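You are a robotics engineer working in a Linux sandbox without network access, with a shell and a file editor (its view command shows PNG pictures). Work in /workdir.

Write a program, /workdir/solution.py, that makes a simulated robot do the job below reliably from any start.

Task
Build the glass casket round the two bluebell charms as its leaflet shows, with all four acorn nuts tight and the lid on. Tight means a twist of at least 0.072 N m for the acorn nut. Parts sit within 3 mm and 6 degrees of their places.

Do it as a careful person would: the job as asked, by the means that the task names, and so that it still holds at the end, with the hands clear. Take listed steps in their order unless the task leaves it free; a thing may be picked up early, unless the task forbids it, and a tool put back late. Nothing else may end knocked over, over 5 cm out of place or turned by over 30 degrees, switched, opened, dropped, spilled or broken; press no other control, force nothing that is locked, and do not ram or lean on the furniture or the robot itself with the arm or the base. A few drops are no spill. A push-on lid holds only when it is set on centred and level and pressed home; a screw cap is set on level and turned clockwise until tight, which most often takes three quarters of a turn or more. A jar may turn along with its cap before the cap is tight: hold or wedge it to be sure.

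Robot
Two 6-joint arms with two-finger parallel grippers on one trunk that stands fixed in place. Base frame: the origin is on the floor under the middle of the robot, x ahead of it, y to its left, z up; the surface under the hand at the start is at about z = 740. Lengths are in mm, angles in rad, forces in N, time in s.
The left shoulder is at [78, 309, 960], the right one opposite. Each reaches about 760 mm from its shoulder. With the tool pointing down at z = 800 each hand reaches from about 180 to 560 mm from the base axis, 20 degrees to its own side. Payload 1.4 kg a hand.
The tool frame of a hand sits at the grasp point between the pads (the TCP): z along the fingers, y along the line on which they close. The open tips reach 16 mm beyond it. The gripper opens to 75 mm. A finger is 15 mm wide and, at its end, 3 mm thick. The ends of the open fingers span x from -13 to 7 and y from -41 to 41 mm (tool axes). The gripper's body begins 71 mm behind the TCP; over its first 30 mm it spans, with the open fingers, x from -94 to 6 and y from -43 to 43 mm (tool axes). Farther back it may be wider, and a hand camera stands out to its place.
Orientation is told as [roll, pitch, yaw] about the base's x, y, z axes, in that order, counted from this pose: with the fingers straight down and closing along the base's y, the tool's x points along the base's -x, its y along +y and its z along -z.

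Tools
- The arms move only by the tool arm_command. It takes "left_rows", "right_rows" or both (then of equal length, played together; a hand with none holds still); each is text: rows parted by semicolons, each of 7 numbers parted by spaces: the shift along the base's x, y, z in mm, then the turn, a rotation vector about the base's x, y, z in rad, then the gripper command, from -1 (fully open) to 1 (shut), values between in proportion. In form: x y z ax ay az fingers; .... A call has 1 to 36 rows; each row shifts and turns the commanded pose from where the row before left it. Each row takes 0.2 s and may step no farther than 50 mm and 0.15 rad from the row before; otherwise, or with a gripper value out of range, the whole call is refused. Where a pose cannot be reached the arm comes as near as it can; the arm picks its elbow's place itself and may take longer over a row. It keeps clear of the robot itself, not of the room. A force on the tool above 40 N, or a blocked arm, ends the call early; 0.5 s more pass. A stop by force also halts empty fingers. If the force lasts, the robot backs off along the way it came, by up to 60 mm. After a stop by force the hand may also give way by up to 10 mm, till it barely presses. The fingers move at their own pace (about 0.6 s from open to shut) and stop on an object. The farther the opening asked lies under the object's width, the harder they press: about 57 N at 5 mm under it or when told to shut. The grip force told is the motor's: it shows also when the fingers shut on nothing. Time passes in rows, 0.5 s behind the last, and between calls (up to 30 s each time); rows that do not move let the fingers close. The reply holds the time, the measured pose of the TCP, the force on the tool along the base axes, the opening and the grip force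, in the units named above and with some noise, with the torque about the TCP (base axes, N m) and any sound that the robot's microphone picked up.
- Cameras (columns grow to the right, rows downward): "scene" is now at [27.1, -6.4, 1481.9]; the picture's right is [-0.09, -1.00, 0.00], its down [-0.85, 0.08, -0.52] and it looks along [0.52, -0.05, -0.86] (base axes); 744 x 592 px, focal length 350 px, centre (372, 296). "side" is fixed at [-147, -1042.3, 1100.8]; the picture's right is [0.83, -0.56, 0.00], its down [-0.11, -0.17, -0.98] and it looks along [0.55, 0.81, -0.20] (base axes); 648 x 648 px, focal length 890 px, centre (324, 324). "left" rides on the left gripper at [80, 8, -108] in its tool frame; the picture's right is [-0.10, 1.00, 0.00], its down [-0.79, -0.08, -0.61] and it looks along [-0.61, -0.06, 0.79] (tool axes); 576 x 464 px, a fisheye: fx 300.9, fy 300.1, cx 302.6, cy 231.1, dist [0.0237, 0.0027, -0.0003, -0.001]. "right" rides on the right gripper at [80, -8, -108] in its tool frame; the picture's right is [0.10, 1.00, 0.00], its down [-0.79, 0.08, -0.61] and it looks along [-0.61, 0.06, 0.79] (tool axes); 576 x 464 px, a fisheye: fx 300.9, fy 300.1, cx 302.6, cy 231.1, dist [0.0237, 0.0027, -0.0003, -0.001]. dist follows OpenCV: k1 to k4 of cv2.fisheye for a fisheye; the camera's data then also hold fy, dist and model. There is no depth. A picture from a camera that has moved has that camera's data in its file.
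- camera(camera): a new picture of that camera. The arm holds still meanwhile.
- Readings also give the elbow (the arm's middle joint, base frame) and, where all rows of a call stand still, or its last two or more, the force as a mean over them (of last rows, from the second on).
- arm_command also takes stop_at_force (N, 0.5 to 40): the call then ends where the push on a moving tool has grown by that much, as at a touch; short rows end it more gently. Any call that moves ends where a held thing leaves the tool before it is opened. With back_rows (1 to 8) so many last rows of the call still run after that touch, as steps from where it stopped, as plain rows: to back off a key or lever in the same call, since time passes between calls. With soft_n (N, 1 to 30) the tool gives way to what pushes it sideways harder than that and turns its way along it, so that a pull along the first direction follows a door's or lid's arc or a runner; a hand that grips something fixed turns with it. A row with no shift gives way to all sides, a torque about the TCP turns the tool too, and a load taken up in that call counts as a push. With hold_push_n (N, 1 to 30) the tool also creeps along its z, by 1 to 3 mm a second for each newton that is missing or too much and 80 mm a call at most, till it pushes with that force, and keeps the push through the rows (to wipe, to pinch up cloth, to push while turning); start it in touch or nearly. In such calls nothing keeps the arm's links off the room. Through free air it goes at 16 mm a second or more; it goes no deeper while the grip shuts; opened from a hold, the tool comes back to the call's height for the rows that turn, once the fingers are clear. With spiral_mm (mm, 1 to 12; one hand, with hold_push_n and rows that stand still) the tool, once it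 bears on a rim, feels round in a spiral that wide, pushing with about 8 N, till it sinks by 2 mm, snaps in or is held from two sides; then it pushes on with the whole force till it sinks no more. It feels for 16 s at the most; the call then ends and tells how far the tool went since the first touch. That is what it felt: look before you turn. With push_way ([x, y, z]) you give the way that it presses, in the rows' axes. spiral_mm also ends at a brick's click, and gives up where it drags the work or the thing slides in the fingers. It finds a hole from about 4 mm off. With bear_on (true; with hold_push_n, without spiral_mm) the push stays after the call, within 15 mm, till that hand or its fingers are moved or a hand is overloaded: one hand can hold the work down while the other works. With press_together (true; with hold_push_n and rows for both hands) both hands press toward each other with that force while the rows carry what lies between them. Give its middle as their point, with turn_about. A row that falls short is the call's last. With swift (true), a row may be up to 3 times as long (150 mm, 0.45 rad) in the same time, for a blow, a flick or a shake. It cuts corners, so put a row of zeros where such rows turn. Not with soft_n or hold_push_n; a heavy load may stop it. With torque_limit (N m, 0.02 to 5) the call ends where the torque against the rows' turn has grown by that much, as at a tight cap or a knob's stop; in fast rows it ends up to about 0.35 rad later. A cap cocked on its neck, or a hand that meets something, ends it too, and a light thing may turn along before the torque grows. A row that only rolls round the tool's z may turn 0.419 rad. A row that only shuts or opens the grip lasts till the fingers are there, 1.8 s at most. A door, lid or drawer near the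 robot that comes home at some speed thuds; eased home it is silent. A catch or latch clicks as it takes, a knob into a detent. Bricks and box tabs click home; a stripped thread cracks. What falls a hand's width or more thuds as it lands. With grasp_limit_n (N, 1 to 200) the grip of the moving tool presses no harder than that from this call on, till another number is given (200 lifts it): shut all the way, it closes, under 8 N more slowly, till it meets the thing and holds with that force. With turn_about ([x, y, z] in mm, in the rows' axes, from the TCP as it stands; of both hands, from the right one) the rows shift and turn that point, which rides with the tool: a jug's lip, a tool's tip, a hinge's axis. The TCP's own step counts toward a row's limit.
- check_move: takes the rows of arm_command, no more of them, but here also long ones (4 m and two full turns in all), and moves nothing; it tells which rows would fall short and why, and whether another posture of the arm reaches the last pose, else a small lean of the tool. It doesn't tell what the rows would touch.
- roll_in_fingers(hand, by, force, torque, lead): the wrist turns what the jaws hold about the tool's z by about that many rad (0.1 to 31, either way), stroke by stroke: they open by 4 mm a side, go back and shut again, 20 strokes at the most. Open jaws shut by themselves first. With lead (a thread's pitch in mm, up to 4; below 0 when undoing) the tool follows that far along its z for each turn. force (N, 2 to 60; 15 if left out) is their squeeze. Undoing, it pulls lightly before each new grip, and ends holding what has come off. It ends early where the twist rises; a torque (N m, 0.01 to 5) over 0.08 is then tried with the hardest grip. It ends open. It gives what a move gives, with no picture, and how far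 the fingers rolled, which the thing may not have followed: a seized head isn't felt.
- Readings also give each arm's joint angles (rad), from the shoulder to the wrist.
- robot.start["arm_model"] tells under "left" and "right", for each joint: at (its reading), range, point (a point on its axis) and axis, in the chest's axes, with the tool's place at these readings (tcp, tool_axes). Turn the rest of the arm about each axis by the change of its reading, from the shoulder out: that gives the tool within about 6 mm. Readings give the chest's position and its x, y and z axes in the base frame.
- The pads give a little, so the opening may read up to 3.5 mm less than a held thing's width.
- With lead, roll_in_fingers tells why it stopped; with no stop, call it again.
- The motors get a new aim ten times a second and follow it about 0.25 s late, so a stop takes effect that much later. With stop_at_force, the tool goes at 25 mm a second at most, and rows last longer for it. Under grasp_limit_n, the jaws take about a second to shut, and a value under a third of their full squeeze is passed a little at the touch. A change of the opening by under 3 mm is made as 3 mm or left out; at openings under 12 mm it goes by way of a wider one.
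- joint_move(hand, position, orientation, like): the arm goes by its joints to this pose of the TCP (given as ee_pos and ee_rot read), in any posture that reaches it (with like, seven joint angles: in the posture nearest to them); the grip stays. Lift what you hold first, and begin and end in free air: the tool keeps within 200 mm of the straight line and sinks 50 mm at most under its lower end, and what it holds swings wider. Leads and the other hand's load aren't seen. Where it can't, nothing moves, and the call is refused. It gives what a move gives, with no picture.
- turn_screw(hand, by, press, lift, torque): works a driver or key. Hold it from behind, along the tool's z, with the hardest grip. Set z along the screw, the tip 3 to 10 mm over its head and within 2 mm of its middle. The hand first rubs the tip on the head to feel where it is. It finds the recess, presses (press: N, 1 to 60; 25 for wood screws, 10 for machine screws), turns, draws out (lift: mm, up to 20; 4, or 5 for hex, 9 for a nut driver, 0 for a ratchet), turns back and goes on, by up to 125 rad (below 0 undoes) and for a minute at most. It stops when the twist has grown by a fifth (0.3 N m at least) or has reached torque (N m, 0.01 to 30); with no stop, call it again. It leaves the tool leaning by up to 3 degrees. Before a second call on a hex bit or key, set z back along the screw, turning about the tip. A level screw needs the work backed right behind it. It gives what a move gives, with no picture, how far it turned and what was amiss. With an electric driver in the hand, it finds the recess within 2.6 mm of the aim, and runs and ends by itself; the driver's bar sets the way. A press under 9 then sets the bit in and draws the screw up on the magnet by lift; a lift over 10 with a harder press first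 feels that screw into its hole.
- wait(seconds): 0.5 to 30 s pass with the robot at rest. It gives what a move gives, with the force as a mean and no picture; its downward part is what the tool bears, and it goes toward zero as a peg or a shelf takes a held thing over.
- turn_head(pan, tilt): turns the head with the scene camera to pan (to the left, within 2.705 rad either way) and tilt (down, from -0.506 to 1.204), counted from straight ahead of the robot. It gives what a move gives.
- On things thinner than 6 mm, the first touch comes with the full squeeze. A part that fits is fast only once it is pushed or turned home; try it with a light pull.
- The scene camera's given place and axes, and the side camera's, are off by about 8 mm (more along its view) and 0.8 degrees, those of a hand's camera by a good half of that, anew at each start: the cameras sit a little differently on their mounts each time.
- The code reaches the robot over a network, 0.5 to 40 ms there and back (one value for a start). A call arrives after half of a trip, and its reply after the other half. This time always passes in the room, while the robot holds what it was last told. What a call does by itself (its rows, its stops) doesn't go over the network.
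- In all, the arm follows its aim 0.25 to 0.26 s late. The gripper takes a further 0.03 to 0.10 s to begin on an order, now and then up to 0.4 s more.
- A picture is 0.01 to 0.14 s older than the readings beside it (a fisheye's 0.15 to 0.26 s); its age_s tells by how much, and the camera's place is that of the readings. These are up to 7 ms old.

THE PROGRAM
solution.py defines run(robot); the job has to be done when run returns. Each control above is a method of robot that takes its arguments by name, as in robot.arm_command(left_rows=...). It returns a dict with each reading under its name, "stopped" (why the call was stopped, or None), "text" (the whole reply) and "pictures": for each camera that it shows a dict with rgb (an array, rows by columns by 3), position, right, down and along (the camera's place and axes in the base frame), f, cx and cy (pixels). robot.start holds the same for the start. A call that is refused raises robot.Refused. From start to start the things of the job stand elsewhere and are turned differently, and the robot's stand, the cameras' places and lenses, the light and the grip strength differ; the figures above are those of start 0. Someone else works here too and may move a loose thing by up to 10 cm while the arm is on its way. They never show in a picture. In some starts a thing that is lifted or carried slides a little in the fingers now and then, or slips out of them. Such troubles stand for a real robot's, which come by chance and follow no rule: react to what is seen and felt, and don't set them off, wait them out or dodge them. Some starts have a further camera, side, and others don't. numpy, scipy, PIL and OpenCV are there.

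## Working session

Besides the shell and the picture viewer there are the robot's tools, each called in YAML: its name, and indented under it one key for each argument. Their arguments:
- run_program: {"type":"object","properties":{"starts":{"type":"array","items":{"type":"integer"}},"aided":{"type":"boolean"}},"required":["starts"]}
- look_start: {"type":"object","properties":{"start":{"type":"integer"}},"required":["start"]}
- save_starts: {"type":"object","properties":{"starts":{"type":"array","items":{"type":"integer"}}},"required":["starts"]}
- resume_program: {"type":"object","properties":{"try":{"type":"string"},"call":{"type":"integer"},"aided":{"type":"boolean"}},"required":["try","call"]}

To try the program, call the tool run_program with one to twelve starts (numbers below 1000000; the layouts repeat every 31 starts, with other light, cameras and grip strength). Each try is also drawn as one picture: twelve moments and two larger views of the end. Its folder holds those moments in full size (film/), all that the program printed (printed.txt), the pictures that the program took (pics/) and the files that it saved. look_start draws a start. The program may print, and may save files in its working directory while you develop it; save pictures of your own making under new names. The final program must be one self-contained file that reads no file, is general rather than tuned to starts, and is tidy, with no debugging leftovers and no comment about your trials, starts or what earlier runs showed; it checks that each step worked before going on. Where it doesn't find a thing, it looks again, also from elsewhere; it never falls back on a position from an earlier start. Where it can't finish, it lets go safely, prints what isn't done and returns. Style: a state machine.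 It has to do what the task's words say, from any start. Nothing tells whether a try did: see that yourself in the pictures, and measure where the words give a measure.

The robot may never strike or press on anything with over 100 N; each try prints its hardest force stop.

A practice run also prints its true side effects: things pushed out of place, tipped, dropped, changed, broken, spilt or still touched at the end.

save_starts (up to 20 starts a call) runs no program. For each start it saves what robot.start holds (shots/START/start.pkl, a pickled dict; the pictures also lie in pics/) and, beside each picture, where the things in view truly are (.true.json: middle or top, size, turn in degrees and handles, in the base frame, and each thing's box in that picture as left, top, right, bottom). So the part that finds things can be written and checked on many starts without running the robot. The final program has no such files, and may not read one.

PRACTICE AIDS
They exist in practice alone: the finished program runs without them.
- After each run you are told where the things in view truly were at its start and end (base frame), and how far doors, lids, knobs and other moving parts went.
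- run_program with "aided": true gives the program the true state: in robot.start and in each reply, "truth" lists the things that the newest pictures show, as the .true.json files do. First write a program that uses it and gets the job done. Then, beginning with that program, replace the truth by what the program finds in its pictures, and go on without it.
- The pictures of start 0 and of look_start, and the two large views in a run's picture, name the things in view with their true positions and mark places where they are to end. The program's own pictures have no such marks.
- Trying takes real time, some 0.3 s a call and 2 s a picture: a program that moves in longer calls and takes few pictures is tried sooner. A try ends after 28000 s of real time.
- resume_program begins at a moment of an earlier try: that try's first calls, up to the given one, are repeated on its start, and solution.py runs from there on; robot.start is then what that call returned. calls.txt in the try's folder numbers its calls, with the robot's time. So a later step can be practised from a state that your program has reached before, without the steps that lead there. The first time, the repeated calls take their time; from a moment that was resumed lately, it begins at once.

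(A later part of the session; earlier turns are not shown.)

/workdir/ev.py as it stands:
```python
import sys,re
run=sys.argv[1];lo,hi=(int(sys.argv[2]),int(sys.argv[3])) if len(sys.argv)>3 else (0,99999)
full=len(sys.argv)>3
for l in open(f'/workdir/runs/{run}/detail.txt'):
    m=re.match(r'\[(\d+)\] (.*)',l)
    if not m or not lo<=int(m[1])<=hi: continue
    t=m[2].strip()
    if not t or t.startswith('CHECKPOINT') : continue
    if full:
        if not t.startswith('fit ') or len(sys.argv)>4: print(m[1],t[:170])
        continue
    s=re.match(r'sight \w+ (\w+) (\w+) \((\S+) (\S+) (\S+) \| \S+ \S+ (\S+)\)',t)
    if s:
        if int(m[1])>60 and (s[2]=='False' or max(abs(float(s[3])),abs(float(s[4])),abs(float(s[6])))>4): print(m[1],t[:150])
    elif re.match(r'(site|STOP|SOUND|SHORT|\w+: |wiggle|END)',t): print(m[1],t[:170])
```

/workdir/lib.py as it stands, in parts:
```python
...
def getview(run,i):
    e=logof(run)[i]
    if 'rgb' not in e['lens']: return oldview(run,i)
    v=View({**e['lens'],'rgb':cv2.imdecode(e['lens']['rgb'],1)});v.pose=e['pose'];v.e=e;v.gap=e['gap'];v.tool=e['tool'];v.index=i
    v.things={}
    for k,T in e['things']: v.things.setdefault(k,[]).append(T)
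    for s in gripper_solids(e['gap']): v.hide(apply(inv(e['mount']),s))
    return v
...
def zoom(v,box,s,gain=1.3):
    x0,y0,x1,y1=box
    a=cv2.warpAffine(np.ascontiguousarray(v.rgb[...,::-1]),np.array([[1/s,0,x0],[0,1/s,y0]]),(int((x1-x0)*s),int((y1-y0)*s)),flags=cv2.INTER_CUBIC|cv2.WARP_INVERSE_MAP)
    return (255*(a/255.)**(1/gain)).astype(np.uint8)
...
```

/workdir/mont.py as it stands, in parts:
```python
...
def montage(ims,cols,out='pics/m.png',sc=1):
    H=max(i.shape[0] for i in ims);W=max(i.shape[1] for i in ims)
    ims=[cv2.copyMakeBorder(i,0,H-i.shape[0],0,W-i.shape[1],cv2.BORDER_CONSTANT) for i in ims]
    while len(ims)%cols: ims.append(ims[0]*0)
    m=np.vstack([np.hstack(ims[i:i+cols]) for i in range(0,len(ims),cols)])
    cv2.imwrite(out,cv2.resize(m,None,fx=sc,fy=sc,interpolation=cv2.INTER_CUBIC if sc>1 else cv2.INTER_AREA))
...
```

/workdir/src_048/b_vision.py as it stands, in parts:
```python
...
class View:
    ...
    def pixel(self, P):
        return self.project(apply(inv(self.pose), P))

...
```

run_program:
  starts: [177,179,185,155,157,158,159,161,163,164,165,166]
  aided: true

```text
start 177: the program ran to its end; ended at 3165 s after 1581 calls; force stops 0; side effects: none; picture: runs/048_start177/film.png
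truly, at the start (base frame, mm): casket base middle [506.0, 47.0, 773.0], turned 134.0 degrees; velvet cushion middle [343.0, 18.0, 746.0], turned 38.0 degrees; bluebell charm middle [640.0, -61.0, 746.0], turned 60.0 degrees; bluebell charm middle [339.0, -229.0, 754.0], turned 19.0 degrees; long pane middle [680.0, 103.0, 771.0], turned -164.0 degrees; short pane middle [666.0, 150.0, 771.0], turned -164.0 degrees; long pane middle [653.0, 196.0, 771.0], turned -164.0 degrees; short pane middle [640.0, 242.0, 771.0], turned -164.0 degrees; casket rim middle [481.0, -205.0, 759.0], turned -135.0 degrees; casket lid middle [409.0, -92.0, 753.0], turned -108.0 degrees; acorn nut middle [519.0, -384.0, 747.0], turned 28.0 degrees; acorn nut middle [518.0, -450.0, 747.0], turned 39.0 degrees; acorn nut middle [285.0, -73.0, 747.0], turned -79.0 degrees; acorn nut middle [545.0, -103.0, 747.0], turned -17.0 degrees; acorn board middle [331.0, -253.0, 744.0], turned -141.0 degrees; fluted bead middle [223.0, -286.0, 752.0], turned -45.0 degrees
truly, at the end (base frame, mm): casket base middle [367.0, -46.0, 773.0], turned 98.0 degrees; velvet cushion middle [368.0, -46.0, 758.0], turned 99.0 degrees; bluebell charm middle [364.0, -74.0, 767.0], turned 103.0 degrees; bluebell charm middle [356.0, -22.0, 767.0], turned 101.0 degrees; long pane middle [404.0, -40.0, 775.0], turned 98.0 degrees; short pane middle [375.0, -102.0, 775.0], turned -172.0 degrees; long pane middle [330.0, -51.0, 775.0], turned 98.0 degrees; short pane middle [359.0, 11.0, 775.0], turned -172.0 degrees; casket rim middle [367.0, -46.0, 800.0], turned -81.0 degrees; casket lid middle [509.0, -324.0, 753.0], turned -136.0 degrees; acorn nut middle [339.0, -107.0, 812.0], turned -53.0 degrees;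 acorn nut middle [412.0, -97.0, 812.0], turned -148.0 degrees; acorn nut middle [420.0, 6.0, 746.0], turned -109.0 degrees; rim board middle [481.0, -205.0, 748.0], turned -135.0 degrees; acorn board middle [335.0, -254.0, 744.0], turned -140.0 degrees; fluted bead middle [223.0, -286.0, 752.0], turned -45.0 degrees
[243] fit_charms: the charm is not where it was
[1096] fit_nuts: the nut is not on its stud
[1152] recover: not found: a nut
[1208] recover: not found: a nut
[1260] recover: not found: a nut
[1312] recover: not found: a nut
[1369] recover: not found: a nut
[1429] recover: not found: a nut
[1479] recover: not found: a nut
[1531] recover: not found: a nut
[1581] recover: not found: a nut
[1581] END recover setbacks 11 tight 0 seated 10

start 179: the program ran to its end; ended at 3078 s after 1933 calls; force stops 0; side effects: none; picture: runs/048_start179/film.png
truly, at the start (base frame, mm): casket base middle [584.0, 105.0, 773.0], turned -81.0 degrees; velvet cushion middle [373.0, 43.0, 746.0], turned -100.0 degrees; bluebell charm middle [351.0, -119.0, 746.0], turned -39.0 degrees; bluebell charm middle [607.0, -238.0, 754.0], turned 92.0 degrees; long pane middle [555.0, 309.0, 771.0], turned -72.0 degrees; short pane middle [509.0, 294.0, 771.0], turned -72.0 degrees; long pane middle [464.0, 278.0, 771.0], turned -72.0 degrees; short pane middle [418.0, 263.0, 771.0], turned -72.0 degrees; casket rim middle [557.0, -114.0, 759.0], turned -98.0 degrees; casket lid middle [438.0, -99.0, 753.0], turned -90.0 degrees; acorn nut middle [606.0, -291.0, 746.0], turned -73.0 degrees; acorn nut middle [387.0, -325.0, 747.0], turned -111.0 degrees; acorn nut middle [496.0, 54.0, 747.0], turned -16.0 degrees; acorn nut middle [327.0, -51.0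, 747.0], turned 121.0 degrees; pane board middle [486.0, 286.0, 750.0], turned -72.0 degrees; rim board middle [557.0, -114.0, 748.0], turned -98.0 degrees
truly, at the end (base frame, mm): casket base middle [373.0, 10.0, 773.0], turned -93.0 degrees; velvet cushion middle [374.0, 9.0, 758.0], turned -93.0 degrees; bluebell charm middle [380.0, -18.0, 767.0], turned -93.0 degrees; bluebell charm middle [384.0, 34.0, 767.0], turned -93.0 degrees; long pane middle [335.0, 12.0, 775.0], turned 87.0 degrees; short pane middle [369.0, -47.0, 775.0], turned -3.0 degrees; long pane middle [410.0, 8.0, 775.0], turned -93.0 degrees; short pane middle [376.0, 67.0, 775.0], turned -3.0 degrees; casket rim middle [373.0, 9.0, 800.0], turned -93.0 degrees; casket lid middle [374.0, 10.0, 809.0], turned -93.0 degrees; acorn nut middle [413.0, 65.0, 811.0], turned -165.0 degrees; acorn nut middle [333.0, -45.0, 811.0], turned -129.0 degrees; acorn nut middle [339.0, 69.0, 811.0], turned -86.0 degrees; acorn nut middle [407.0, -49.0, 811.0], turned -62.0 degrees; glass pearl middle [460.0, -445.0, 755.0], turned 0.0 degrees; faceted bead middle [460.0, -395.0, 758.0], turned 0.0 degrees
[328] fit_charms: the charm is not in its place
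[1933] END None setbacks 1 tight 4 seated 13

start 185: the program ran to its end; ended at 3239 s after 2035 calls; force stops 0; side effects: none; picture: runs/048_start185/film.png
truly, at the start (base frame, mm): casket base middle [422.0, 235.0, 773.0], turned -172.0 degrees; velvet cushion middle [298.0, 224.0, 746.0], turned -102.0 degrees; bluebell charm middle [296.0, -59.0, 746.0], turned 9.0 degrees; bluebell charm middle [707.0, -116.0, 746.0], turned 12.0 degrees; long pane middle [447.0, 377.0, 771.0], turned -104.0 degrees; short pane middle [400.0, 388.0, 771.0], turned -104.0 degrees; long pane middle [354.0, 400.0, 771.0], turned -104.0 degrees; short pane middle [307.0, 412.0, 771.0], turned -104.0 degrees; casket rim middle [484.0, 0.0, 759.0], turned -111.0 degrees; casket lid middle [286.0, 54.0, 753.0], turned 52.0 degrees; acorn nut middle [447.0, -197.0, 749.0], turned -116.0 degrees; acorn nut middle [378.0, 150.0, 747.0], turned -98.0 degrees; acorn nut middle [233.0, -76.0, 747.0], turned -157.0 degrees; acorn nut middle [285.0, -133.0, 755.0], turned 65.0 degrees; pane board middle [377.0, 394.0, 750.0], turned -104.0 degrees; acorn board middle [410.0, -145.0, 744.0], turned -90.0 degrees
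truly, at the end (base frame, mm): casket base middle [326.0, 7.0, 773.0], turned -91.0 degrees; velvet cushion middle [326.0, 7.0, 758.0], turned 90.0 degrees; bluebell charm middle [317.0, -19.0, 767.0], turned 90.0 degrees; bluebell charm middle [318.0, 32.0, 767.0], turned 91.0 degrees; long pane middle [364.0, 7.0, 775.0], turned 89.0 degrees; short pane middle [325.0, -50.0, 775.0], turned 179.0 degrees; long pane middle [289.0, 8.0, 775.0], turned 89.0 degrees; short pane middle [327.0, 64.0, 775.0], turned 179.0 degrees; casket rim middle [326.0, 7.0, 800.0], turned 90.0 degrees; casket lid middle [326.0, 7.0, 809.0], turned 90.0 degrees; acorn nut middle [364.0, 64.0, 811.0], turned -8.0 degrees; acorn nut middle [290.0, 64.0, 811.0], turned 132.0 degrees; acorn nut middle [362.0, -50.0, 811.0], turned -146.0 degrees; acorn nut middle [288.0, -50.0, 811.0], turned -30.0 degrees; pane board middle [377.0, 394.0, 750.0], turned -104.0 degrees; glass pearl middle [360.0, -345.0, 755.0], turned 0.0 degrees
[257] fit_charms: the charm is not where it was
[273] fit_charms: the fingers came down on the charm
[2035] END None setbacks 2 tight 4 seated 13

start 155: the program ran to its end; ended at 3012 s after 1887 calls; force stops 0; side effects: none; picture: runs/048_start155/film.png
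truly, at the start (base frame, mm): casket base middle [533.0, 13.0, 773.0], turned -116.0 degrees; velvet cushion middle [390.0, 52.0, 746.0], turned 155.0 degrees; bluebell charm middle [571.0, -310.0, 754.0], turned -86.0 degrees; bluebell charm middle [356.0, -260.0, 749.0], turned 58.0 degrees; long pane middle [608.0, 225.0, 771.0], turned -105.0 degrees; short pane middle [562.0, 237.0, 771.0], turned -105.0 degrees; long pane middle [516.0, 250.0, 771.0], turned -105.0 degrees; short pane middle [469.0, 263.0, 771.0], turned -105.0 degrees; casket rim middle [585.0, -155.0, 759.0], turned -90.0 degrees; casket lid middle [408.0, -147.0, 753.0], turned -18.0 degrees; acorn nut middle [617.0, -306.0, 755.0], turned 154.0 degrees; acorn nut middle [685.0, -240.0, 747.0], turned -150.0 degrees; acorn nut middle [642.0, -256.0, 747.0], turned -6.0 degrees; acorn nut middle [515.0, -321.0, 755.0], turned 73.0 degrees; glass pearl middle [460.0, -495.0, 755.0], turned 0.0 degrees; faceted bead middle [460.0, -445.0, 758.0], turned 0.0 degrees
truly, at the end (base frame, mm): casket base middle [371.0, 12.0, 773.0], turned -92.0 degrees; velvet cushion middle [372.0, 13.0, 758.0], turned 88.0 degrees; bluebell charm middle [365.0, 39.0, 767.0], turned 88.0 degrees; bluebell charm middle [363.0, -14.0, 767.0], turned 90.0 degrees; long pane middle [408.0, 10.0, 775.0], turned -92.0 degrees; short pane middle [369.0, -45.0, 775.0], turned 177.0 degrees; long pane middle [334.0, 13.0, 775.0], turned -92.0 degrees; short pane middle [374.0, 69.0, 775.0], turned -2.0 degrees; casket rim middle [371.0, 12.0, 800.0], turned -93.0 degrees; casket lid middle [371.0, 12.0, 809.0], turned -93.0 degrees; acorn nut middle [336.0, 70.0, 811.0], turned -94.0 degrees; acorn nut middle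 [410.0, 67.0, 811.0], turned -151.0 degrees; acorn nut middle [332.0, -43.0, 811.0], turned -65.0 degrees; acorn nut middle [406.0, -46.0, 811.0], turned -93.0 degrees; glass pearl middle [460.0, -495.0, 755.0], turned 0.0 degrees; faceted bead middle [460.0, -445.0, 758.0], turned 0.0 degrees
[160] fit_charms: the charm cannot be seated as it is held
[1887] END None setbacks 1 tight 4 seated 13

start 157: the program ran to its end; ended at 1765 s after 1021 calls; force stops 0; side effects: casket rim is still touched; picture: runs/048_start157/film.png
truly, at the start (base frame, mm): casket base middle [510.0, 88.0, 773.0], turned -86.0 degrees; velvet cushion middle [332.0, 110.0, 746.0], turned -12.0 degrees; bluebell charm middle [694.0, -154.0, 746.0], turned 85.0 degrees; bluebell charm middle [312.0, -345.0, 746.0], turned 17.0 degrees; long pane middle [476.0, 239.0, 771.0], turned -98.0 degrees; short pane middle [428.0, 246.0, 771.0], turned -98.0 degrees; long pane middle [381.0, 252.0, 771.0], turned -98.0 degrees; short pane middle [333.0, 259.0, 771.0], turned -98.0 degrees; casket rim middle [532.0, -113.0, 759.0], turned -94.0 degrees; casket lid middle [391.0, -118.0, 753.0], turned -102.0 degrees; acorn nut middle [280.0, -231.0, 747.0], turned 2.0 degrees; acorn nut middle [387.0, 3.0, 747.0], turned -66.0 degrees; acorn nut middle [312.0, -151.0, 747.0], turned -139.0 degrees; acorn nut middle [362.0, 44.0, 747.0], turned 177.0 degrees; acorn board middle [460.0, -245.0, 744.0], turned -90.0 degrees; fluted bead middle [410.0, -345.0, 752.0], turned 0.0 degrees
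truly, at the end (base frame, mm): casket base middle [330.0, -17.0, 773.0], turned -88.0 degrees; velvet cushion middle [329.0, -18.0, 758.0], turned -87.0 degrees; bluebell charm middle [338.0, -45.0, 767.0], turned -90.0 degrees; bluebell charm middle [336.0, 8.0, 767.0], turned -82.0 degrees; long pane middle [293.0, -19.0, 775.0], turned -87.0 degrees; short pane middle [333.0, -73.0, 775.0], turned 2.0 degrees; long pane middle [367.0, -15.0, 775.0], turned -87.0 degrees; short pane middle [328.0, 40.0, 775.0], turned 2.0 degrees; casket rim middle [331.0, -17.0, 800.0], turned 93.0 degrees; casket lid middle [316.0, -456.0, 753.0], turned -94.0 degrees; acorn nut middle [370.0, -72.0, 812.0], turned -14.0 degrees; acorn nut middle [426.0, -153.0, 746.0], turned 90.0 degrees; acorn nut middle [296.0, -75.0, 812.0], turned 79.0 degrees; acorn nut middle [378.0, -154.0, 746.0], turned 7.0 degrees; acorn board middle [460.0, -245.0, 744.0], turned -90.0 degrees; rim board middle [530.0, -111.0, 748.0], turned -95.0 degrees
[221] fit_charms: the charm is not in its place
[305] fit_charms: the charm is not where it was
[926] fit_nuts: the fingers came down on the nut
[938] fit_nuts: the fingers came down on the nut
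[950] fit_nuts: the fingers came down on the nut
[962] fit_nuts: the fingers came down on the nut
[973] fit_nuts: the fingers came down on the nut
[985] fit_nuts: the fingers came down on the nut
[997] fit_nuts: the fingers came down on the nut
[1009] fit_nuts: the fingers came down on the nut
[1021] fit_nuts: the fingers came down on the nut
[1021] END recover setbacks 11 tight 0 seated 10

start 158: the program ran to its end; ended at 1697 s after 632 calls; force stops 0; side effects: none; picture: runs/048_start158/film.png
truly, at the start (base frame, mm): casket base middle [569.0, 60.0, 773.0], turned 93.0 degrees; velvet cushion middle [460.0, 72.0, 746.0], turned 80.0 degrees; bluebell charm middle [715.0, -251.0, 746.0], turned 82.0 degrees; bluebell charm middle [660.0, -382.0, 746.0], turned 86.0 degrees; long pane middle [509.0, 225.0, 771.0], turned -100.0 degrees; short pane middle [462.0, 233.0, 771.0], turned -100.0 degrees; long pane middle [414.0, 241.0, 771.0], turned -100.0 degrees; short pane middle [367.0, 249.0, 771.0], turned -100.0 degrees; casket rim middle [586.0, -115.0, 759.0], turned -81.0 degrees; casket lid middle [398.0, -65.0, 753.0], turned 165.0 degrees; acorn nut middle [422.0, -248.0, 754.0], turned 59.0 degrees; acorn nut middle [353.0, -335.0, 747.0], turned 147.0 degrees; acorn nut middle [492.0, -306.0, 746.0], turned -142.0 degrees; acorn nut middle [530.0, -209.0, 749.0], turned 82.0 degrees; acorn board middle [514.0, -260.0, 744.0], turned -92.0 degrees; fluted bead middle [460.0, -395.0, 752.0], turned 0.0 degrees
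truly, at the end (base frame, mm): casket base middle [569.0, 60.0, 773.0], turned 93.0 degrees; velvet cushion middle [460.0, 72.0, 746.0], turned 80.0 degrees; bluebell charm middle [715.0, -251.0, 746.0], turned 82.0 degrees; bluebell charm middle [660.0, -382.0, 746.0], turned 86.0 degrees; long pane middle [509.0, 225.0, 771.0], turned -100.0 degrees; short pane middle [462.0, 233.0, 771.0], turned -100.0 degrees; long pane middle [414.0, 241.0, 771.0], turned -100.0 degrees; short pane middle [367.0, 249.0, 771.0], turned -100.0 degrees; casket rim middle [586.0, -115.0, 759.0], turned -81.0 degrees; casket lid middle [398.0, -65.0, 753.0], turned 165.0 degrees; acorn nut middle [422.0, -248.0, 754.0], turned 59.0 degrees; acorn nut middle [353.0, -335.0, 747.0], turned 147.0 degrees; acorn nut middle [492.0, -306.0, 746.0], turned -142.0 degrees; acorn nut middle [530.0, -209.0, 749.0], turned 82.0 degrees; fluted bead middle [460.0, -395.0, 752.0], turned 0.0 degrees; faceted bead middle [460.0, -445.0, 758.0], turned 0.0 degrees
[119] find_parts: not found: a nut
[171] recover: not found: a nut
[222] recover: not found: a nut
[273] recover: not found: a nut
[323] recover: not found: a nut
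[375] recover: not found: a nut
[426] recover: not found: a nut
[479] recover: not found: a nut
[529] recover: not found: a nut
[580] recover: not found: a nut
[632] recover: not found: a nut
[632] END give_up setbacks 11 tight 0 seated 0

start 159: the program ran to its end; ended at 2915 s after 1801 calls; force stops 0; side effects: none; picture: runs/048_start159/film.png
truly, at the start (base frame, mm): casket base middle [598.0, 63.0, 773.0], turned 75.0 degrees; velvet cushion middle [402.0, 65.0, 746.0], turned -5.0 degrees; bluebell charm middle [572.0, -293.0, 754.0], turned 177.0 degrees; bluebell charm middle [539.0, -181.0, 746.0], turned -171.0 degrees; long pane middle [584.0, 233.0, 771.0], turned -96.0 degrees; short pane middle [536.0, 238.0, 771.0], turned -96.0 degrees; long pane middle [488.0, 243.0, 771.0], turned -96.0 degrees; short pane middle [440.0, 248.0, 771.0], turned -96.0 degrees; casket rim middle [637.0, -138.0, 759.0], turned -93.0 degrees; casket lid middle [429.0, -169.0, 753.0], turned 113.0 degrees; acorn nut middle [476.0, -39.0, 747.0], turned 80.0 degrees; acorn nut middle [492.0, 13.0, 747.0], turned 168.0 degrees; acorn nut middle [383.0, -331.0, 747.0], turned -23.0 degrees; acorn nut middle [784.0, -171.0, 747.0], turned 112.0 degrees; pane board middle [512.0, 241.0, 750.0], turned -96.0 degrees; fluted bead middle [510.0, -395.0, 752.0], turned 0.0 degrees
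truly, at the end (base frame, mm): casket base middle [408.0, 10.0, 773.0], turned 86.0 degrees; velvet cushion middle [408.0, 11.0, 758.0], turned -95.0 degrees; bluebell charm middle [401.0, 38.0, 767.0], turned 84.0 degrees; bluebell charm middle [397.0, -15.0, 767.0], turned 86.0 degrees; long pane middle [445.0, 7.0, 775.0], turned 86.0 degrees; short pane middle [404.0, -47.0, 775.0], turned -4.0 degrees; long pane middle [371.0, 13.0, 775.0], turned -94.0 degrees; short pane middle [412.0, 67.0, 775.0], turned -4.0 degrees; casket rim middle [408.0, 10.0, 800.0], turned -95.0 degrees; casket lid middle [409.0, 10.0, 809.0], turned 85.0 degrees; acorn nut middle [441.0, -50.0, 811.0], turned -66.0 degrees; acorn nut middle [449.0, 64.0, 811.0], turned -128.0 degrees; acorn nut middle [367.0, -44.0, 811.0], turned -97.0 degrees; acorn nut middle [375.0, 69.0, 811.0], turned -49.0 degrees; glass pearl middle [510.0, -495.0, 755.0], turned 0.0 degrees; faceted bead middle [510.0, -445.0, 758.0], turned 0.0 degrees
[545] fit_rim: the rim is not where it was
[1801] END None setbacks 1 tight 4 seated 13

start 161: the program ran to its end; ended at 3108 s after 1959 calls; force stops 0; side effects: none; picture: runs/048_start161/film.png
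truly, at the start (base frame, mm): casket base middle [554.0, 144.0, 773.0], turned -174.0 degrees; velvet cushion middle [392.0, 207.0, 746.0], turned 50.0 degrees; bluebell charm middle [359.0, -230.0, 746.0], turned 4.0 degrees; bluebell charm middle [481.0, -31.0, 746.0], turned 15.0 degrees; long pane middle [554.0, 419.0, 771.0], turned -71.0 degrees; short pane middle [509.0, 403.0, 771.0], turned -71.0 degrees; long pane middle [463.0, 387.0, 771.0], turned -71.0 degrees; short pane middle [418.0, 371.0, 771.0], turned -71.0 degrees; casket rim middle [590.0, 8.0, 759.0], turned -90.0 degrees; casket lid middle [367.0, 2.0, 753.0], turned -29.0 degrees; acorn nut middle [417.0, 88.0, 747.0], turned 129.0 degrees; acorn nut middle [347.0, 96.0, 747.0], turned 19.0 degrees; acorn nut middle [408.0, -176.0, 755.0], turned -4.0 degrees; acorn nut middle [726.0, -98.0, 747.0], turned -55.0 degrees; glass pearl middle [460.0, -345.0, 755.0], turned 0.0 degrees; pane board middle [486.0, 395.0, 750.0], turned -71.0 degrees
truly, at the end (base frame, mm): casket base middle [369.0, -8.0, 773.0], turned -88.0 degrees; velvet cushion middle [370.0, -9.0, 758.0], turned -88.0 degrees; bluebell charm middle [379.0, -36.0, 767.0], turned -93.0 degrees; bluebell charm middle [377.0, 17.0, 767.0], turned -89.0 degrees; long pane middle [332.0, -9.0, 775.0], turned 92.0 degrees; short pane middle [371.0, -65.0, 775.0], turned 2.0 degrees; long pane middle [406.0, -7.0, 775.0], turned -88.0 degrees; short pane middle [368.0, 49.0, 775.0], turned 2.0 degrees; casket rim middle [370.0, -8.0, 800.0], turned -88.0 degrees; casket lid middle [370.0, -8.0, 809.0], turned -88.0 degrees; acorn nut middle [334.0, -66.0, 811.0], turned -91.0 degrees; acorn nut middle [404.0, 50.0, 811.0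], turned 180.0 degrees; acorn nut middle [408.0, -63.0, 811.0], turned -59.0 degrees; acorn nut middle [330.0, 48.0, 811.0], turned 54.0 degrees; glass pearl middle [460.0, -345.0, 755.0], turned 0.0 degrees; pane board middle [485.0, 394.0, 750.0], turned -71.0 degrees
[150] fit_cushion: the cushion is not in its place
[266] fit_charms: the charm is not in its place
[541] gather_nuts: the nut was missed by the fingers
[1959] END None setbacks 3 tight 4 seated 13

start 163: the program ran to its end; ended at 2961 s after 1848 calls; force stops 0; side effects: none; picture: runs/048_start163/film.png
truly, at the start (base frame, mm): casket base middle [528.0, 63.0, 773.0], turned -81.0 degrees; velvet cushion middle [405.0, 63.0, 746.0], turned 11.0 degrees; bluebell charm middle [640.0, -301.0, 754.0], turned -139.0 degrees; bluebell charm middle [350.0, -378.0, 746.0], turned -158.0 degrees; long pane middle [524.0, 243.0, 771.0], turned -86.0 degrees; short pane middle [476.0, 239.0, 771.0], turned -86.0 degrees; long pane middle [429.0, 236.0, 771.0], turned -86.0 degrees; short pane middle [381.0, 232.0, 771.0], turned -86.0 degrees; casket rim middle [585.0, -155.0, 759.0], turned -90.0 degrees; casket lid middle [459.0, -144.0, 753.0], turned 77.0 degrees; acorn nut middle [617.0, -33.0, 747.0], turned -16.0 degrees; acorn nut middle [344.0, -255.0, 747.0], turned 51.0 degrees; acorn nut middle [345.0, -317.0, 747.0], turned -167.0 degrees; acorn nut middle [707.0, -235.0, 747.0], turned 177.0 degrees; acorn board middle [510.0, -295.0, 744.0], turned -90.0 degrees; fluted bead middle [460.0, -395.0, 752.0], turned 0.0 degrees
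truly, at the end (base frame, mm): casket base middle [371.0, 14.0, 773.0], turned -95.0 degrees; velvet cushion middle [370.0, 14.0, 758.0], turned -95.0 degrees; bluebell charm middle [359.0, -12.0, 767.0], turned 81.0 degrees; bluebell charm middle [363.0, 39.0, 767.0], turned 84.0 degrees; long pane middle [408.0, 11.0, 775.0], turned -95.0 degrees; short pane middle [365.0, -43.0, 775.0], turned -5.0 degrees; long pane middle [334.0, 18.0, 775.0], turned -95.0 degrees; short pane middle [376.0, 71.0, 775.0], turned -6.0 degrees; casket rim middle [370.0, 15.0, 800.0], turned -95.0 degrees; casket lid middle [370.0, 15.0, 809.0], turned 85.0 degrees; acorn nut middle [339.0, 75.0, 811.0], turned 76.0 degrees; acorn nut middle [402.0, -46.0, 811.0], turned -15.0 degrees; acorn nut middle [328.0, -39.0, 811.0], turned -136.0 degrees; acorn nut middle [413.0, 68.0, 811.0], turned 64.0 degrees; glass pearl middle [460.0, -495.0, 755.0], turned 0.0 degrees; faceted bead middle [460.0, -445.0, 758.0], turned 0.0 degrees
[711] fit_nuts: a nut lies otherwise than it seemed to
[715] fit_nuts: a nut lies otherwise than it seemed to
[1848] END None setbacks 2 tight 4 seated 13

start 164: the program ran to its end; ended at 2959 s after 1868 calls; force stops 0; side effects: none; picture: runs/048_start164/film.png
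truly, at the start (base frame, mm): casket base middle [558.0, 67.0, 773.0], turned 80.0 degrees; velvet cushion middle [424.0, 95.0, 746.0], turned -136.0 degrees; bluebell charm middle [343.0, -212.0, 746.0], turned -74.0 degrees; bluebell charm middle [385.0, -291.0, 754.0], turned -174.0 degrees; long pane middle [522.0, 276.0, 771.0], turned -85.0 degrees; short pane middle [475.0, 272.0, 771.0], turned -85.0 degrees; long pane middle [427.0, 268.0, 771.0], turned -85.0 degrees; short pane middle [379.0, 264.0, 771.0], turned -85.0 degrees; casket rim middle [575.0, -120.0, 759.0], turned -93.0 degrees; casket lid middle [409.0, -49.0, 753.0], turned -99.0 degrees; acorn nut middle [327.0, -19.0, 747.0], turned 5.0 degrees; acorn nut middle [680.0, -196.0, 747.0], turned -27.0 degrees; acorn nut middle [531.0, -282.0, 755.0], turned 173.0 degrees; acorn nut middle [372.0, -161.0, 747.0], turned 164.0 degrees; fluted bead middle [460.0, -345.0, 752.0], turned 0.0 degrees; acorn board middle [502.0, -255.0, 744.0], turned -89.0 degrees
truly, at the end (base frame, mm): casket base middle [369.0, 2.0, 773.0], turned 84.0 degrees; velvet cushion middle [369.0, 1.0, 758.0], turned 83.0 degrees; bluebell charm middle [375.0, -27.0, 767.0], turned -98.0 degrees; bluebell charm middle [381.0, 25.0, 767.0], turned -99.0 degrees; long pane middle [332.0, 6.0, 775.0], turned -96.0 degrees; short pane middle [362.0, -55.0, 775.0], turned -6.0 degrees; long pane middle [406.0, -3.0, 775.0], turned 84.0 degrees; short pane middle [375.0, 59.0, 775.0], turned 174.0 degrees; casket rim middle [369.0, 1.0, 800.0], turned -97.0 degrees; casket lid middle [369.0, 2.0, 809.0], turned -96.0 degrees; acorn nut middle [326.0, -51.0, 811.0], turned -103.0 degrees; acorn nut middle [338.0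, 62.0, 811.0], turned -132.0 degrees; acorn nut middle [412.0, 54.0, 811.0], turned -101.0 degrees; acorn nut middle [399.0, -59.0, 811.0], turned 64.0 degrees; glass pearl middle [460.0, -445.0, 755.0], turned 0.0 degrees; faceted bead middle [460.0, -395.0, 758.0], turned 0.0 degrees
[1868] END None setbacks 0 tight 4 seated 13

start 165: the program ran to its end; ended at 3265 s after 2037 calls; force stops 0; side effects: none; picture: runs/048_start165/film.png
truly, at the start (base frame, mm): casket base middle [540.0, 98.0, 773.0], turned 154.0 degrees; velvet cushion middle [354.0, -28.0, 746.0], turned 97.0 degrees; bluebell charm middle [389.0, -338.0, 746.0], turned -98.0 degrees; bluebell charm middle [763.0, -210.0, 746.0], turned -137.0 degrees; long pane middle [561.0, 268.0, 771.0], turned -111.0 degrees; short pane middle [517.0, 285.0, 771.0], turned -111.0 degrees; long pane middle [472.0, 302.0, 771.0], turned -111.0 degrees; short pane middle [427.0, 320.0, 771.0], turned -111.0 degrees; casket rim middle [577.0, -115.0, 759.0], turned -85.0 degrees; casket lid middle [451.0, -50.0, 753.0], turned -94.0 degrees; acorn nut middle [320.0, -201.0, 747.0], turned -25.0 degrees; acorn nut middle [759.0, -273.0, 747.0], turned -25.0 degrees; acorn nut middle [449.0, -151.0, 747.0], turned -97.0 degrees; acorn nut middle [417.0, -255.0, 755.0], turned 83.0 degrees; glass pearl middle [460.0, -445.0, 755.0], turned 0.0 degrees; faceted bead middle [460.0, -395.0, 758.0], turned 0.0 degrees
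truly, at the end (base frame, mm): casket base middle [370.0, 11.0, 773.0], turned -91.0 degrees; velvet cushion middle [370.0, 12.0, 758.0], turned 89.0 degrees; bluebell charm middle [378.0, -15.0, 767.0], turned -92.0 degrees; bluebell charm middle [380.0, 37.0, 767.0], turned -92.0 degrees; long pane middle [334.0, 12.0, 775.0], turned -91.0 degrees; short pane middle [370.0, -45.0, 775.0], turned 179.0 degrees; long pane middle [408.0, 11.0, 775.0], turned -91.0 degrees; short pane middle [371.0, 68.0, 775.0], turned -1.0 degrees; casket rim middle [371.0, 11.0, 800.0], turned 89.0 degrees; casket lid middle [371.0, 11.0, 809.0], turned -91.0 degrees; acorn nut middle [332.0, -45.0, 811.0], turned -94.0 degrees; acorn nut middle [334.0, 69.0, 811.0], turned -133.0 degrees; acorn nut middle [408.0, 68.0, 811.0], turned -168.0 degrees; acorn nut middle [406.0, -46.0, 811.0], turned -56.0 degrees; glass pearl middle [460.0, -445.0, 755.0], turned 0.0 degrees; faceted bead middle [460.0, -395.0, 758.0], turned 0.0 degrees
[216] fit_charms: the charm is not in its place
[310] fit_charms: the charm is not where it was
[381] fit_charms: the charm is not in its place
[2037] END None setbacks 3 tight 4 seated 13

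start 166: the program ran to its end; ended at 2885 s after 1801 calls; force stops 0; side effects: none; picture: runs/048_start166/film.png
truly, at the start (base frame, mm): casket base middle [547.0, -21.0, 773.0], turned -103.0 degrees; velvet cushion middle [400.0, 11.0, 746.0], turned -30.0 degrees; bluebell charm middle [343.0, -83.0, 746.0], turned -81.0 degrees; bluebell charm middle [572.0, -337.0, 754.0], turned -141.0 degrees; long pane middle [599.0, 194.0, 771.0], turned -73.0 degrees; short pane middle [553.0, 179.0, 771.0], turned -73.0 degrees; long pane middle [507.0, 165.0, 771.0], turned -73.0 degrees; short pane middle [461.0, 150.0, 771.0], turned -73.0 degrees; casket rim middle [574.0, -191.0, 759.0], turned -91.0 degrees; casket lid middle [460.0, -220.0, 753.0], turned -79.0 degrees; acorn nut middle [693.0, -265.0, 747.0], turned -137.0 degrees; acorn nut middle [370.0, -178.0, 747.0], turned -122.0 degrees; acorn nut middle [341.0, -247.0, 747.0], turned 162.0 degrees; acorn nut middle [704.0, -219.0, 747.0], turned 28.0 degrees; acorn board middle [514.0, -356.0, 744.0], turned -95.0 degrees; rim board middle [574.0, -191.0, 748.0], turned -91.0 degrees
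truly, at the end (base frame, mm): casket base middle [373.0, 23.0, 773.0], turned -91.0 degrees; velvet cushion middle [374.0, 23.0, 758.0], turned -91.0 degrees; bluebell charm middle [365.0, -3.0, 767.0], turned 90.0 degrees; bluebell charm middle [367.0, 46.0, 767.0], turned 102.0 degrees; long pane middle [411.0, 22.0, 775.0], turned -91.0 degrees; short pane middle [373.0, -34.0, 775.0], turned -2.0 degrees; long pane middle [336.0, 24.0, 775.0], turned -91.0 degrees; short pane middle [375.0, 80.0, 775.0], turned -1.0 degrees; casket rim middle [374.0, 23.0, 800.0], turned 88.0 degrees; casket lid middle [374.0, 23.0, 809.0], turned -92.0 degrees; acorn nut middle [338.0, 81.0, 811.0], turned -147.0 degrees; acorn nut middle [335.0, -33.0, 811.0], turned -16.0 degrees; acorn nut middle [409.0, -35.0, 811.0], turned 18.0 degrees; acorn nut middle [412.0, 79.0, 811.0], turned -134.0 degrees; faceted bead middle [460.0, -495.0, 758.0], turned 0.0 degrees; glass pearl middle [460.0, -545.0, 755.0], turned 0.0 degrees
[429] fit_rim: the rim slipped out of the fingers
[1801] END None setbacks 1 tight 4 seated 13
```

```bash
cd /workdir; ls -la runs/048_start177 | head -8; python3 ev.py 048_start177 1040 1110 | cut -c1-190
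```

```text
total 136404
drwxr-xr-x   4 agent agent      4096 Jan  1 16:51 .
drwxr-xr-x 123 agent agent      4096 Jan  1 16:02 ..
-rw-r--r--   1 agent agent     37451 Jan  1  1970 calls.txt
-rw-r--r--   1 agent agent     71036 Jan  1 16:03 ck_0044_find_parts.pkl
-rw-r--r--   1 agent agent    120718 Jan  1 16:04 ck_0076_place_base.pkl
-rw-r--r--   1 agent agent    123035 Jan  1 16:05 ck_0099_place_base.pkl
-rw-r--r--   1 agent agent    123626 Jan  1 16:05 ck_0119_place_base.pkl
1049 sight left base True (-0.55 -0.10 0.07 | 0.00 0.00 -0.06) 37 37
1049 miss [-0.63 -0.28  0.14] [-0.04  0.06  0.12]
1056 sight left base True (0.61 0.30 -0.03 | 0.00 0.00 0.11) 37 37
1056 miss [ 0.24  0.76 -0.19] [0.21 0.22 0.28]
1066 sight left base True (-0.53 0.09 -0.09 | 0.00 0.00 -0.13) 37 37
1066 miss [-1.5   0.34  0.19] [-0.21 -0.15 -0.1 ]
1081 on stud 5.18 (-0.22 -0.33 5.18 | -0.23 -0.25 0.02)
1084 started [ 2.4  -2.18  4.95] True
1086 STATE fit_nuts 1882 1844.9
1090 sight left base True (0.90 0.87 0.37 | 0.00 0.00 0.13) None 38
1096 fit_nuts: the nut is not on its stud
1096 STATE recover 1898 1863.8
1101 review lid 0.81 0.81 (-0.50 -1.00 0.00 | 0.00 0.00 -1.46)
1101 review base 0.82 0.82 (-4.00 -6.00 0.00 | 0.00 0.00 0.38)
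1101 review rack 0.62 0.62 (-3.00 6.50 0.00 | 0.00 0.00 1.05)
1101 overview 0 []
1103 overview 1 []
1105 overview 2 []
1108 overview 3 []
1110 overview 4 []
```

```bash
cd /workdir && python3 ev.py 048_start157 880 950 | cut -c1-190; echo; python3 ev.py 048_start158 50 172 | cut -c1-220 | grep -v "fit \|sight"
```

```text
885 sight right base True (0.03 0.19 0.25 | 0.00 0.00 -0.08) None 31
890 stroke 0.02 11.6 [ 0.6 -0.1  4.1]
895 sight right base True (0.22 0.53 0.09 | 0.00 0.00 0.33) None 32
899 stroke 0.06 12.0 [ 0.1 -0.6  5.5]
905 sight right base True (0.03 0.06 -0.18 | 0.00 0.00 -0.09) None 33
910 stroke 0.04 11.7 [0.9 0.  4.6]
914 study r nut 0.99 (380.4 -161.6 746.4 yaw 101.8 slant 90.0) [ 379. -158.]
916 study r nut 0.99 (379.3 -163.1 746.4 yaw 94.6 slant 90.0) [ 379. -155.]
916 take nut left tilt 40 cost 18.11 (379.3 -163.1 746.4 yaw 94.6 slant 90.0) -> (328.0 120.0 741.6 yaw 180.0 slant 15.0)
920 confirm nut 0.56 [-2.73 -0.2   0.35]
920 refit nut 0.8 (-3.08 0.30 0.00 | 0.01 0.00 -4.20)
922 STOP arm_command stopped in row 7 (left hand): the arm was blocked (hand on something outside); the commanded pose is now the measured one
926 touch 18.63 (6.92 0.83 18.63 | 0.96 -1.63 1.25)
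926 fit_nuts: the fingers came down on the nut
926 STATE recover 1607 1642.0
929 STATE check_parts 1612 1646.5
929 STATE fit_cushion 1612 1646.5
929 STATE fit_charms 1612 1646.5
929 STATE fit_panes 1612 1646.5
929 STATE return_rack 1612 1646.5
929 STATE gather_nuts 1612 1646.5
929 STATE fit_rim 1612 1646.5
929 STATE fit_nuts 1612 1646.5
929 take nut left tilt 40 cost 23.92 (376.6 -163.3 746.4 yaw 94.6 slant 90.0) -> (328.0 120.0 741.6 yaw 180.0 slant 15.0)
932 confirm nut 0.47 [ 0.  0. -0.]
932 refit nut 0.68 (-0.56 -0.02 0.00 | 0.01 0.00 -4.58)
934 STOP arm_command stopped in row 7 (left hand): the arm was blocked (hand on something outside); the commanded pose is now the measured one
938 touch 17.64 (3.25 1.44 17.64 | 1.16 -0.37 1.69)
938 fit_nuts: the fingers came down on the nut
938 STATE recover 1630 1657.3
941 STATE check_parts 1636 1661.8
941 STATE fit_cushion 1636 1661.8
941 STATE fit_charms 1636 1661.8
941 STATE fit_panes 1636 1661.8
941 STATE return_rack 1636 1661.8
941 STATE gather_nuts 1636 1661.8
941 STATE fit_rim 1636 1661.8
941 STATE fit_nuts 1636 1661.8
941 take nut left tilt 40 cost 29.92 (376.6 -163.3 746.4 yaw 94.6 slant 90.0) -> (328.0 120.0 741.6 yaw 180.0 slant 15.0)
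944 confirm nut 0.47 [-0.  0. -0.]
944 refit nut 0.62 (-0.27 -0.70 0.00 | 0.01 0.00 -4.66)
946 STOP arm_command stopped in row 7 (left hand): the arm was blocked (hand on something outside); the commanded pose is now the measured one
950 touch 19.91 (4.54 -1.42 19.91 | 0.20 -0.75 1.52)
950 fit_nuts: the fingers came down on the nut
950 STATE recover 1654 1672.7

51 study r charm 0.49 (724.7 -251.9 740.1 yaw 172.0 slant 0.0) [ 723. -255.]
54 study r charm 0.52 (724.5 -252.9 740.2 yaw 171.8 slant 0.0) [ 725. -252.]
56 study r charm 0.55 (669.8 -382.7 740.2 yaw 175.9 slant 0.0) [ 668. -384.]
59 study r charm 0.52 (669.3 -383.4 740.2 yaw 175.7 slant 0.0) [ 670. -383.]
61 study r charm 0.13 (427.7 -239.6 746.0 yaw 30.0 slant 22.5) [ 425. -246.]
61 study r nut 1.01 (414.9 -243.1 754.5 yaw -34.5 slant 90.0) [ 425. -246.]
64 study r charm 0.12 (424.3 -236.5 748.0 yaw 35.4 slant 0.0) [ 421. -247.]
64 study r nut 0.92 (414.9 -243.7 754.5 yaw -27.2 slant 90.0) [ 421. -247.]
66 study r charm 0.06 (349.2 -329.9 740.0 yaw -130.5 slant 0.0) [ 355. -337.]
66 study r nut 1.14 (360.5 -339.7 746.4 yaw 148.7 slant 90.0) [ 355. -337.]
68 study r charm 0.06 (357.8 -346.2 740.0 yaw -174.5 slant 0.0) [ 355. -336.]
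68 study r nut 1.05 (360.7 -339.4 746.4 yaw 151.9 slant 90.0) [ 355. -336.]
70 study r charm 0.17 (477.6 -311.8 746.3 yaw 32.0 slant 18.5) [ 491. -305.]
70 study r nut 1.0 (486.9 -298.2 746.4 yaw -53.0 slant 90.0) [ 491. -305.]
72 study r charm 0.12 (481.5 -307.6 740.0 yaw 23.8 slant 0.0) [ 491. -304.]
72 study r nut 0.97 (488.0 -298.7 746.4 yaw -58.2 slant 90.0) [ 491. -304.]
74 study r charm 0.12 (541.7 -212.6 746.2 yaw 83.8 slant 20.8) [ 530. -209.]
74 study r nut 0.69 (530.6 -208.5 740.0 yaw 0.0 slant 0.0) [ 530. -209.]
76 study r charm 0.17 (554.8 -207.3 748.0 yaw 178.5 slant 0.0) [ 531. -209.]
76 study r nut 0.71 (531.0 -208.9 740.0 yaw -0.0 slant 0.0) [ 531. -209.]
78 overview 1 [('nut', array([ 528., -209.]))]
80 study r charm 0.14 (542.2 -211.0 740.0 yaw 87.8 slant 0.0) [ 530. -209.]
80 study r nut 0.69 (530.7 -208.5 740.0 yaw -0.0 slant 0.0) [ 530. -209.]
82 study r charm 0.12 (556.9 -208.4 746.4 yaw -174.7 slant 23.6) [ 529. -207.]
82 study r nut 0.73 (531.0 -208.3 740.0 yaw -0.0 slant 0.0) [ 529. -207.]
85 overview 2 [('nut', array([ 530., -208.]))]
87 overview 3 []
89 overview 4 [('nut', array([ 530., -206.]))]
92 overview 5 []
94 overview 6 []
97 review cushion 0.87 0.87 (-2.50 -5.50 0.00 | 0.00 0.00 -0.74)
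97 review lid 0.98 0.98 (-3.00 -4.50 0.00 | 0.00 0.00 -0.38)
97 review base 0.96 0.96 (-3.50 -3.00 0.00 | 0.00 0.00 1.82)
97 review rack 0.74 0.74 (-3.50 -7.50 0.00 | 0.00 0.00 -0.69)
97 review rim 0.82 0.82 (-6.00 -4.00 0.00 | 0.00 0.00 -0.74)
97 overview 7 [('nut', array([ 525., -214.]))]
99 overview 8 [('nut', array([ 530., -210.]))]
101 overview 9 [('nut', array([ 529., -208.]))]
104 overview 10 []
107 overview 11 [('nut', array([ 531., -207.]))]
109 overview 12 [('nut', array([ 530., -210.]))]
111 overview 13 [('nut', array([ 529., -206.]))]
114 overview 14 [('nut', array([ 531., -210.]))]
117 overview 15 []
119 find_parts: not found: a nut
119 STATE recover 261 301.7
123 review cushion 0.86 0.86 (0.50 0.00 0.00 | 0.00 0.00 -1.05)
123 review lid 0.98 0.98 (-0.50 1.00 0.00 | 0.00 0.00 -0.33)
123 review base 0.96 0.96 (0.50 2.00 0.00 | 0.00 0.00 0.69)
123 review rack 0.75 0.75 (-1.00 -1.00 0.00 | 0.00 0.00 0.33)
123 review rim 0.8 0.8 (-4.00 1.50 0.00 | 0.00 0.00 -0.33)
123 overview 0 [('nut', array([ 529., -208.]))]
125 study r charm 0.13 (550.4 -212.8 748.0 yaw 110.4 slant 0.0) [ 529. -209.]
125 study r nut 0.68 (530.6 -208.5 740.0 yaw 0.0 slant 0.0) [ 529. -209.]
127 study r charm 0.14 (557.6 -208.6 746.2 yaw 176.7 slant 22.9) [ 530. -208.]
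127 study r nut 0.72 (531.2 -208.8 740.0 yaw -0.0 slant 0.0) [ 530. -208.]
129 overview 1 [('nut', array([ 530., -207.]))]
131 study r charm 0.16 (552.8 -208.7 746.3 yaw -175.9 slant 18.9) [ 531. -209.]
131 study r nut 0.67 (530.6 -209.1 740.0 yaw -0.0 slant 0.0) [ 531. -209.]
133 study r charm 0.12 (557.8 -207.0 748.0 yaw -177.5 slant 0.0) [ 531. -209.]
133 study r nut 0.74 (531.2 -208.9 740.0 yaw -0.0 slant 0.0) [ 531. -209.]
135 overview 2 [('nut', array([ 529., -207.]))]
138 overview 3 []
140 overview 4 []
144 overview 5 [('nut', array([ 530., -208.]))]
146 overview 6 [('nut', array([ 530., -207.]))]
149 review cushion 0.86 0.86 (-2.50 -5.50 0.00 | 0.00 0.00 -0.03)
149 review lid 0.98 0.98 (-3.50 -4.50 0.00 | 0.00 0.00 0.33)
149 review base 0.96 0.96 (-3.00 -3.00 0.00 | 0.00 0.00 0.03)
149 review rack 0.76 0.76 (-3.50 -7.00 0.00 | 0.00 0.00 0.03)
149 review rim 0.81 0.81 (-6.00 -4.50 0.00 | 0.00 0.00 0.33)
149 overview 7 [('nut', array([ 526., -213.]))]
151 overview 8 []
153 overview 9 []
156 overview 10 []
158 overview 11 [('nut', array([ 531., -208.]))]
160 overview 12 [('nut', array([ 531., -210.]))]
162 overview 13 [('nut', array([ 530., -206.]))]
165 overview 14 []
168 overview 15 []
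171 recover: not found: a nut
171 STATE recover 377 445.9
```

```bash
cd /workdir && cat src/f_small.py | sed -n 45,110p; export OMP_NUM_THREADS=1; cat > t.py <<'EOF'
from lib import *
ims=[]
for i in (74,76,64,68):
    v=getview('048_start158',i);P={74:(530.6,-208.5,749),76:(531,-208.9,749),64:(421,-247,754),68:(355,-336,746)}[i]
    u=v.pixel(np.array(P));box=np.array((u[0]-40,u[1]-32,u[0]+40,u[1]+32));a=zoom(v,box,7,1.0);ims.append(a)
montage(ims,2)
EOF
python3 t.py
```

```text
    turns = [fit.pose @ pose(rz(a)) for a in np.arange(0, 360, 3) * DEG]
    merits = [np.mean([bail_merit(v, T) for v in views]) for T in turns]
    fit = refine([view], SHAPES["charm"], turns[np.argmax(merits)], free, 3)
    fit.bail = max(merits)
    return fit


def lying(place, yaw, level):
    """Pose of a nut that lies with its middle at that place and its dome toward yaw."""
    return pose(rz(yaw) @ ry(np.pi / 2), (*place[:2], level + 6.45)) @ shift(z=-NUT_MIDDLE)


NUT_MIDDLE = 7.0


def outline_match(view, T, span):
    """Slides a nut's outline over the brass in the picture. Gives the match and the shift in pixels."""
    outline = cv2.convexHull(view.pixel(apply(T, SHAPES["nut"].skin)).astype(np.float32))[:, 0]
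    corner, size = np.floor(outline.min(0)) - 4, np.ptp(outline, axis=0).astype(int) + 10
    fine = np.zeros(4 * size[::-1], np.uint8)
    cv2.fillConvexPoly(fine, np.round(((outline - corner + 0.5) * 4 - 0.5) * 8).astype(np.int32), 255, shift=3)
    inside = cv2.resize(fine, size, interpolation=cv2.INTER_AREA).astype(np.float32) / 255
    around = cv2.dilate(inside, cv2.getStructuringElement(cv2.MORPH_ELLIPSE, (7, 7))) - inside
    grid = np.dstack(np.meshgrid(*(corner[i] - span + np.arange(size[i] + 2 * span) for i in (0, 1))))
    yellow, shown = view.sample(grid)[..., 0], view.shows(grid)
    full = max(np.sort((yellow * shown).ravel())[-int(0.35 * inside.sum()) - 1], 34)
    brass = np.clip((yellow / full - 0.62) / 0.22, -1, 1) * shown
    match = cv2.matchTemplate(brass.astype(np.float32), inside - 0.7 * around, cv2.TM_CCORR) / (inside + 0.7 * around).sum()
    away = norm(np.indices(match.shape) - span, axis=0) / span
    y, x = np.unravel_index((match - 0.1 * away ** 2 - (away > 1)).argmax(), match.shape)
    return match[y, x], np.array([x, y]) - span


def hole_merit(view, T):
    """Where the flat end of a nut at pose T faces the camera: whether its dark hole is there."""
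    shown = np.clip((unit(T[:3, 3] - view.pose[:3, 3]) @ T[:3, 2] - 0.1) / 0.3, 0, 1)
    spots = [(x, y, 0.8) for x in (-1, 0, 1) for y in (-1, 0, 1)] + list(SHAPES["nut"].skin[40:160:4] * (0.6, 0.6, 1))
    light = view.sample(view.pixel(apply(T, spots))[None])[0].sum(1)
    return shown * np.clip((0.55 - np.sort(light[:9])[2] / (np.percentile(light[9:], 75) + 1)) / 0.2, -1, 1)


def stands(thing):
    return thing.kind == "nut" and slant(thing.pose) < 0.5


def fit_nut(scene, views, place, spread, upright):
    """A nut near that place, in a few views; the last one gives the pose. `upright` tells what to expect."""
    brass, fits = [view.brass() for view in views], []
    for level in levels_at(scene, place, spread + 6):
        for T in [flat(*place[:2], level, 0)] + [lying(place, yaw, level) for yaw in np.arange(16) * np.pi / 8]:
            middle, poses, score = apply(T, (0, 0, NUT_MIDDLE)), [], 0
            for view, yellow in zip(views, brass):
                match, move = outline_match(yellow, T, span_of(view, middle, spread))
                poses.append(shift(*(view.on_level(view.pixel(middle) + move, middle[2]) - middle)) @ T)
                score += (match + 0.1 * hole_merit(view, poses[-1])) / len(views)
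            borne = level == levels_at(scene, apply(poses[-1], (0, 0, NUT_MIDDLE)), 3)[-1]
            fits.append((score - 0.15 * (not borne), poses))
    finer = []
    for score, poses in sorted(fits, key=lambda fit: -fit[0] - (upright and slant(fit[1][0]) < 0.5))[:6]:
        free = (20, 20, 0.02, 0.002, 0.002, 0.002 if slant(poses[0]) < 0.5 else 0.12)
        parts = [refine([view], SHAPES["nut"], T, free, 3) for view, T in zip(brass, poses)]
        score += np.mean([part.score + 0.1 * hole_merit(view, part.pose) for view, part in zip(views, parts)])
        apart = between(parts[0].pose @ shift(z=NUT_MIDDLE), parts[-1].pose @ shift(z=NUT_MIDDLE))
        score -= 0.04 * max(norm(apart[:3]) - 1.5, 0) + 0.3 * max(abs(apart[5]) - 0.1, 0)
        finer.append(Fit(parts[-1].pose, score - 0.1 * ((slant(poses[0]) < 0.5) != upright)))
    return best(finer)
```

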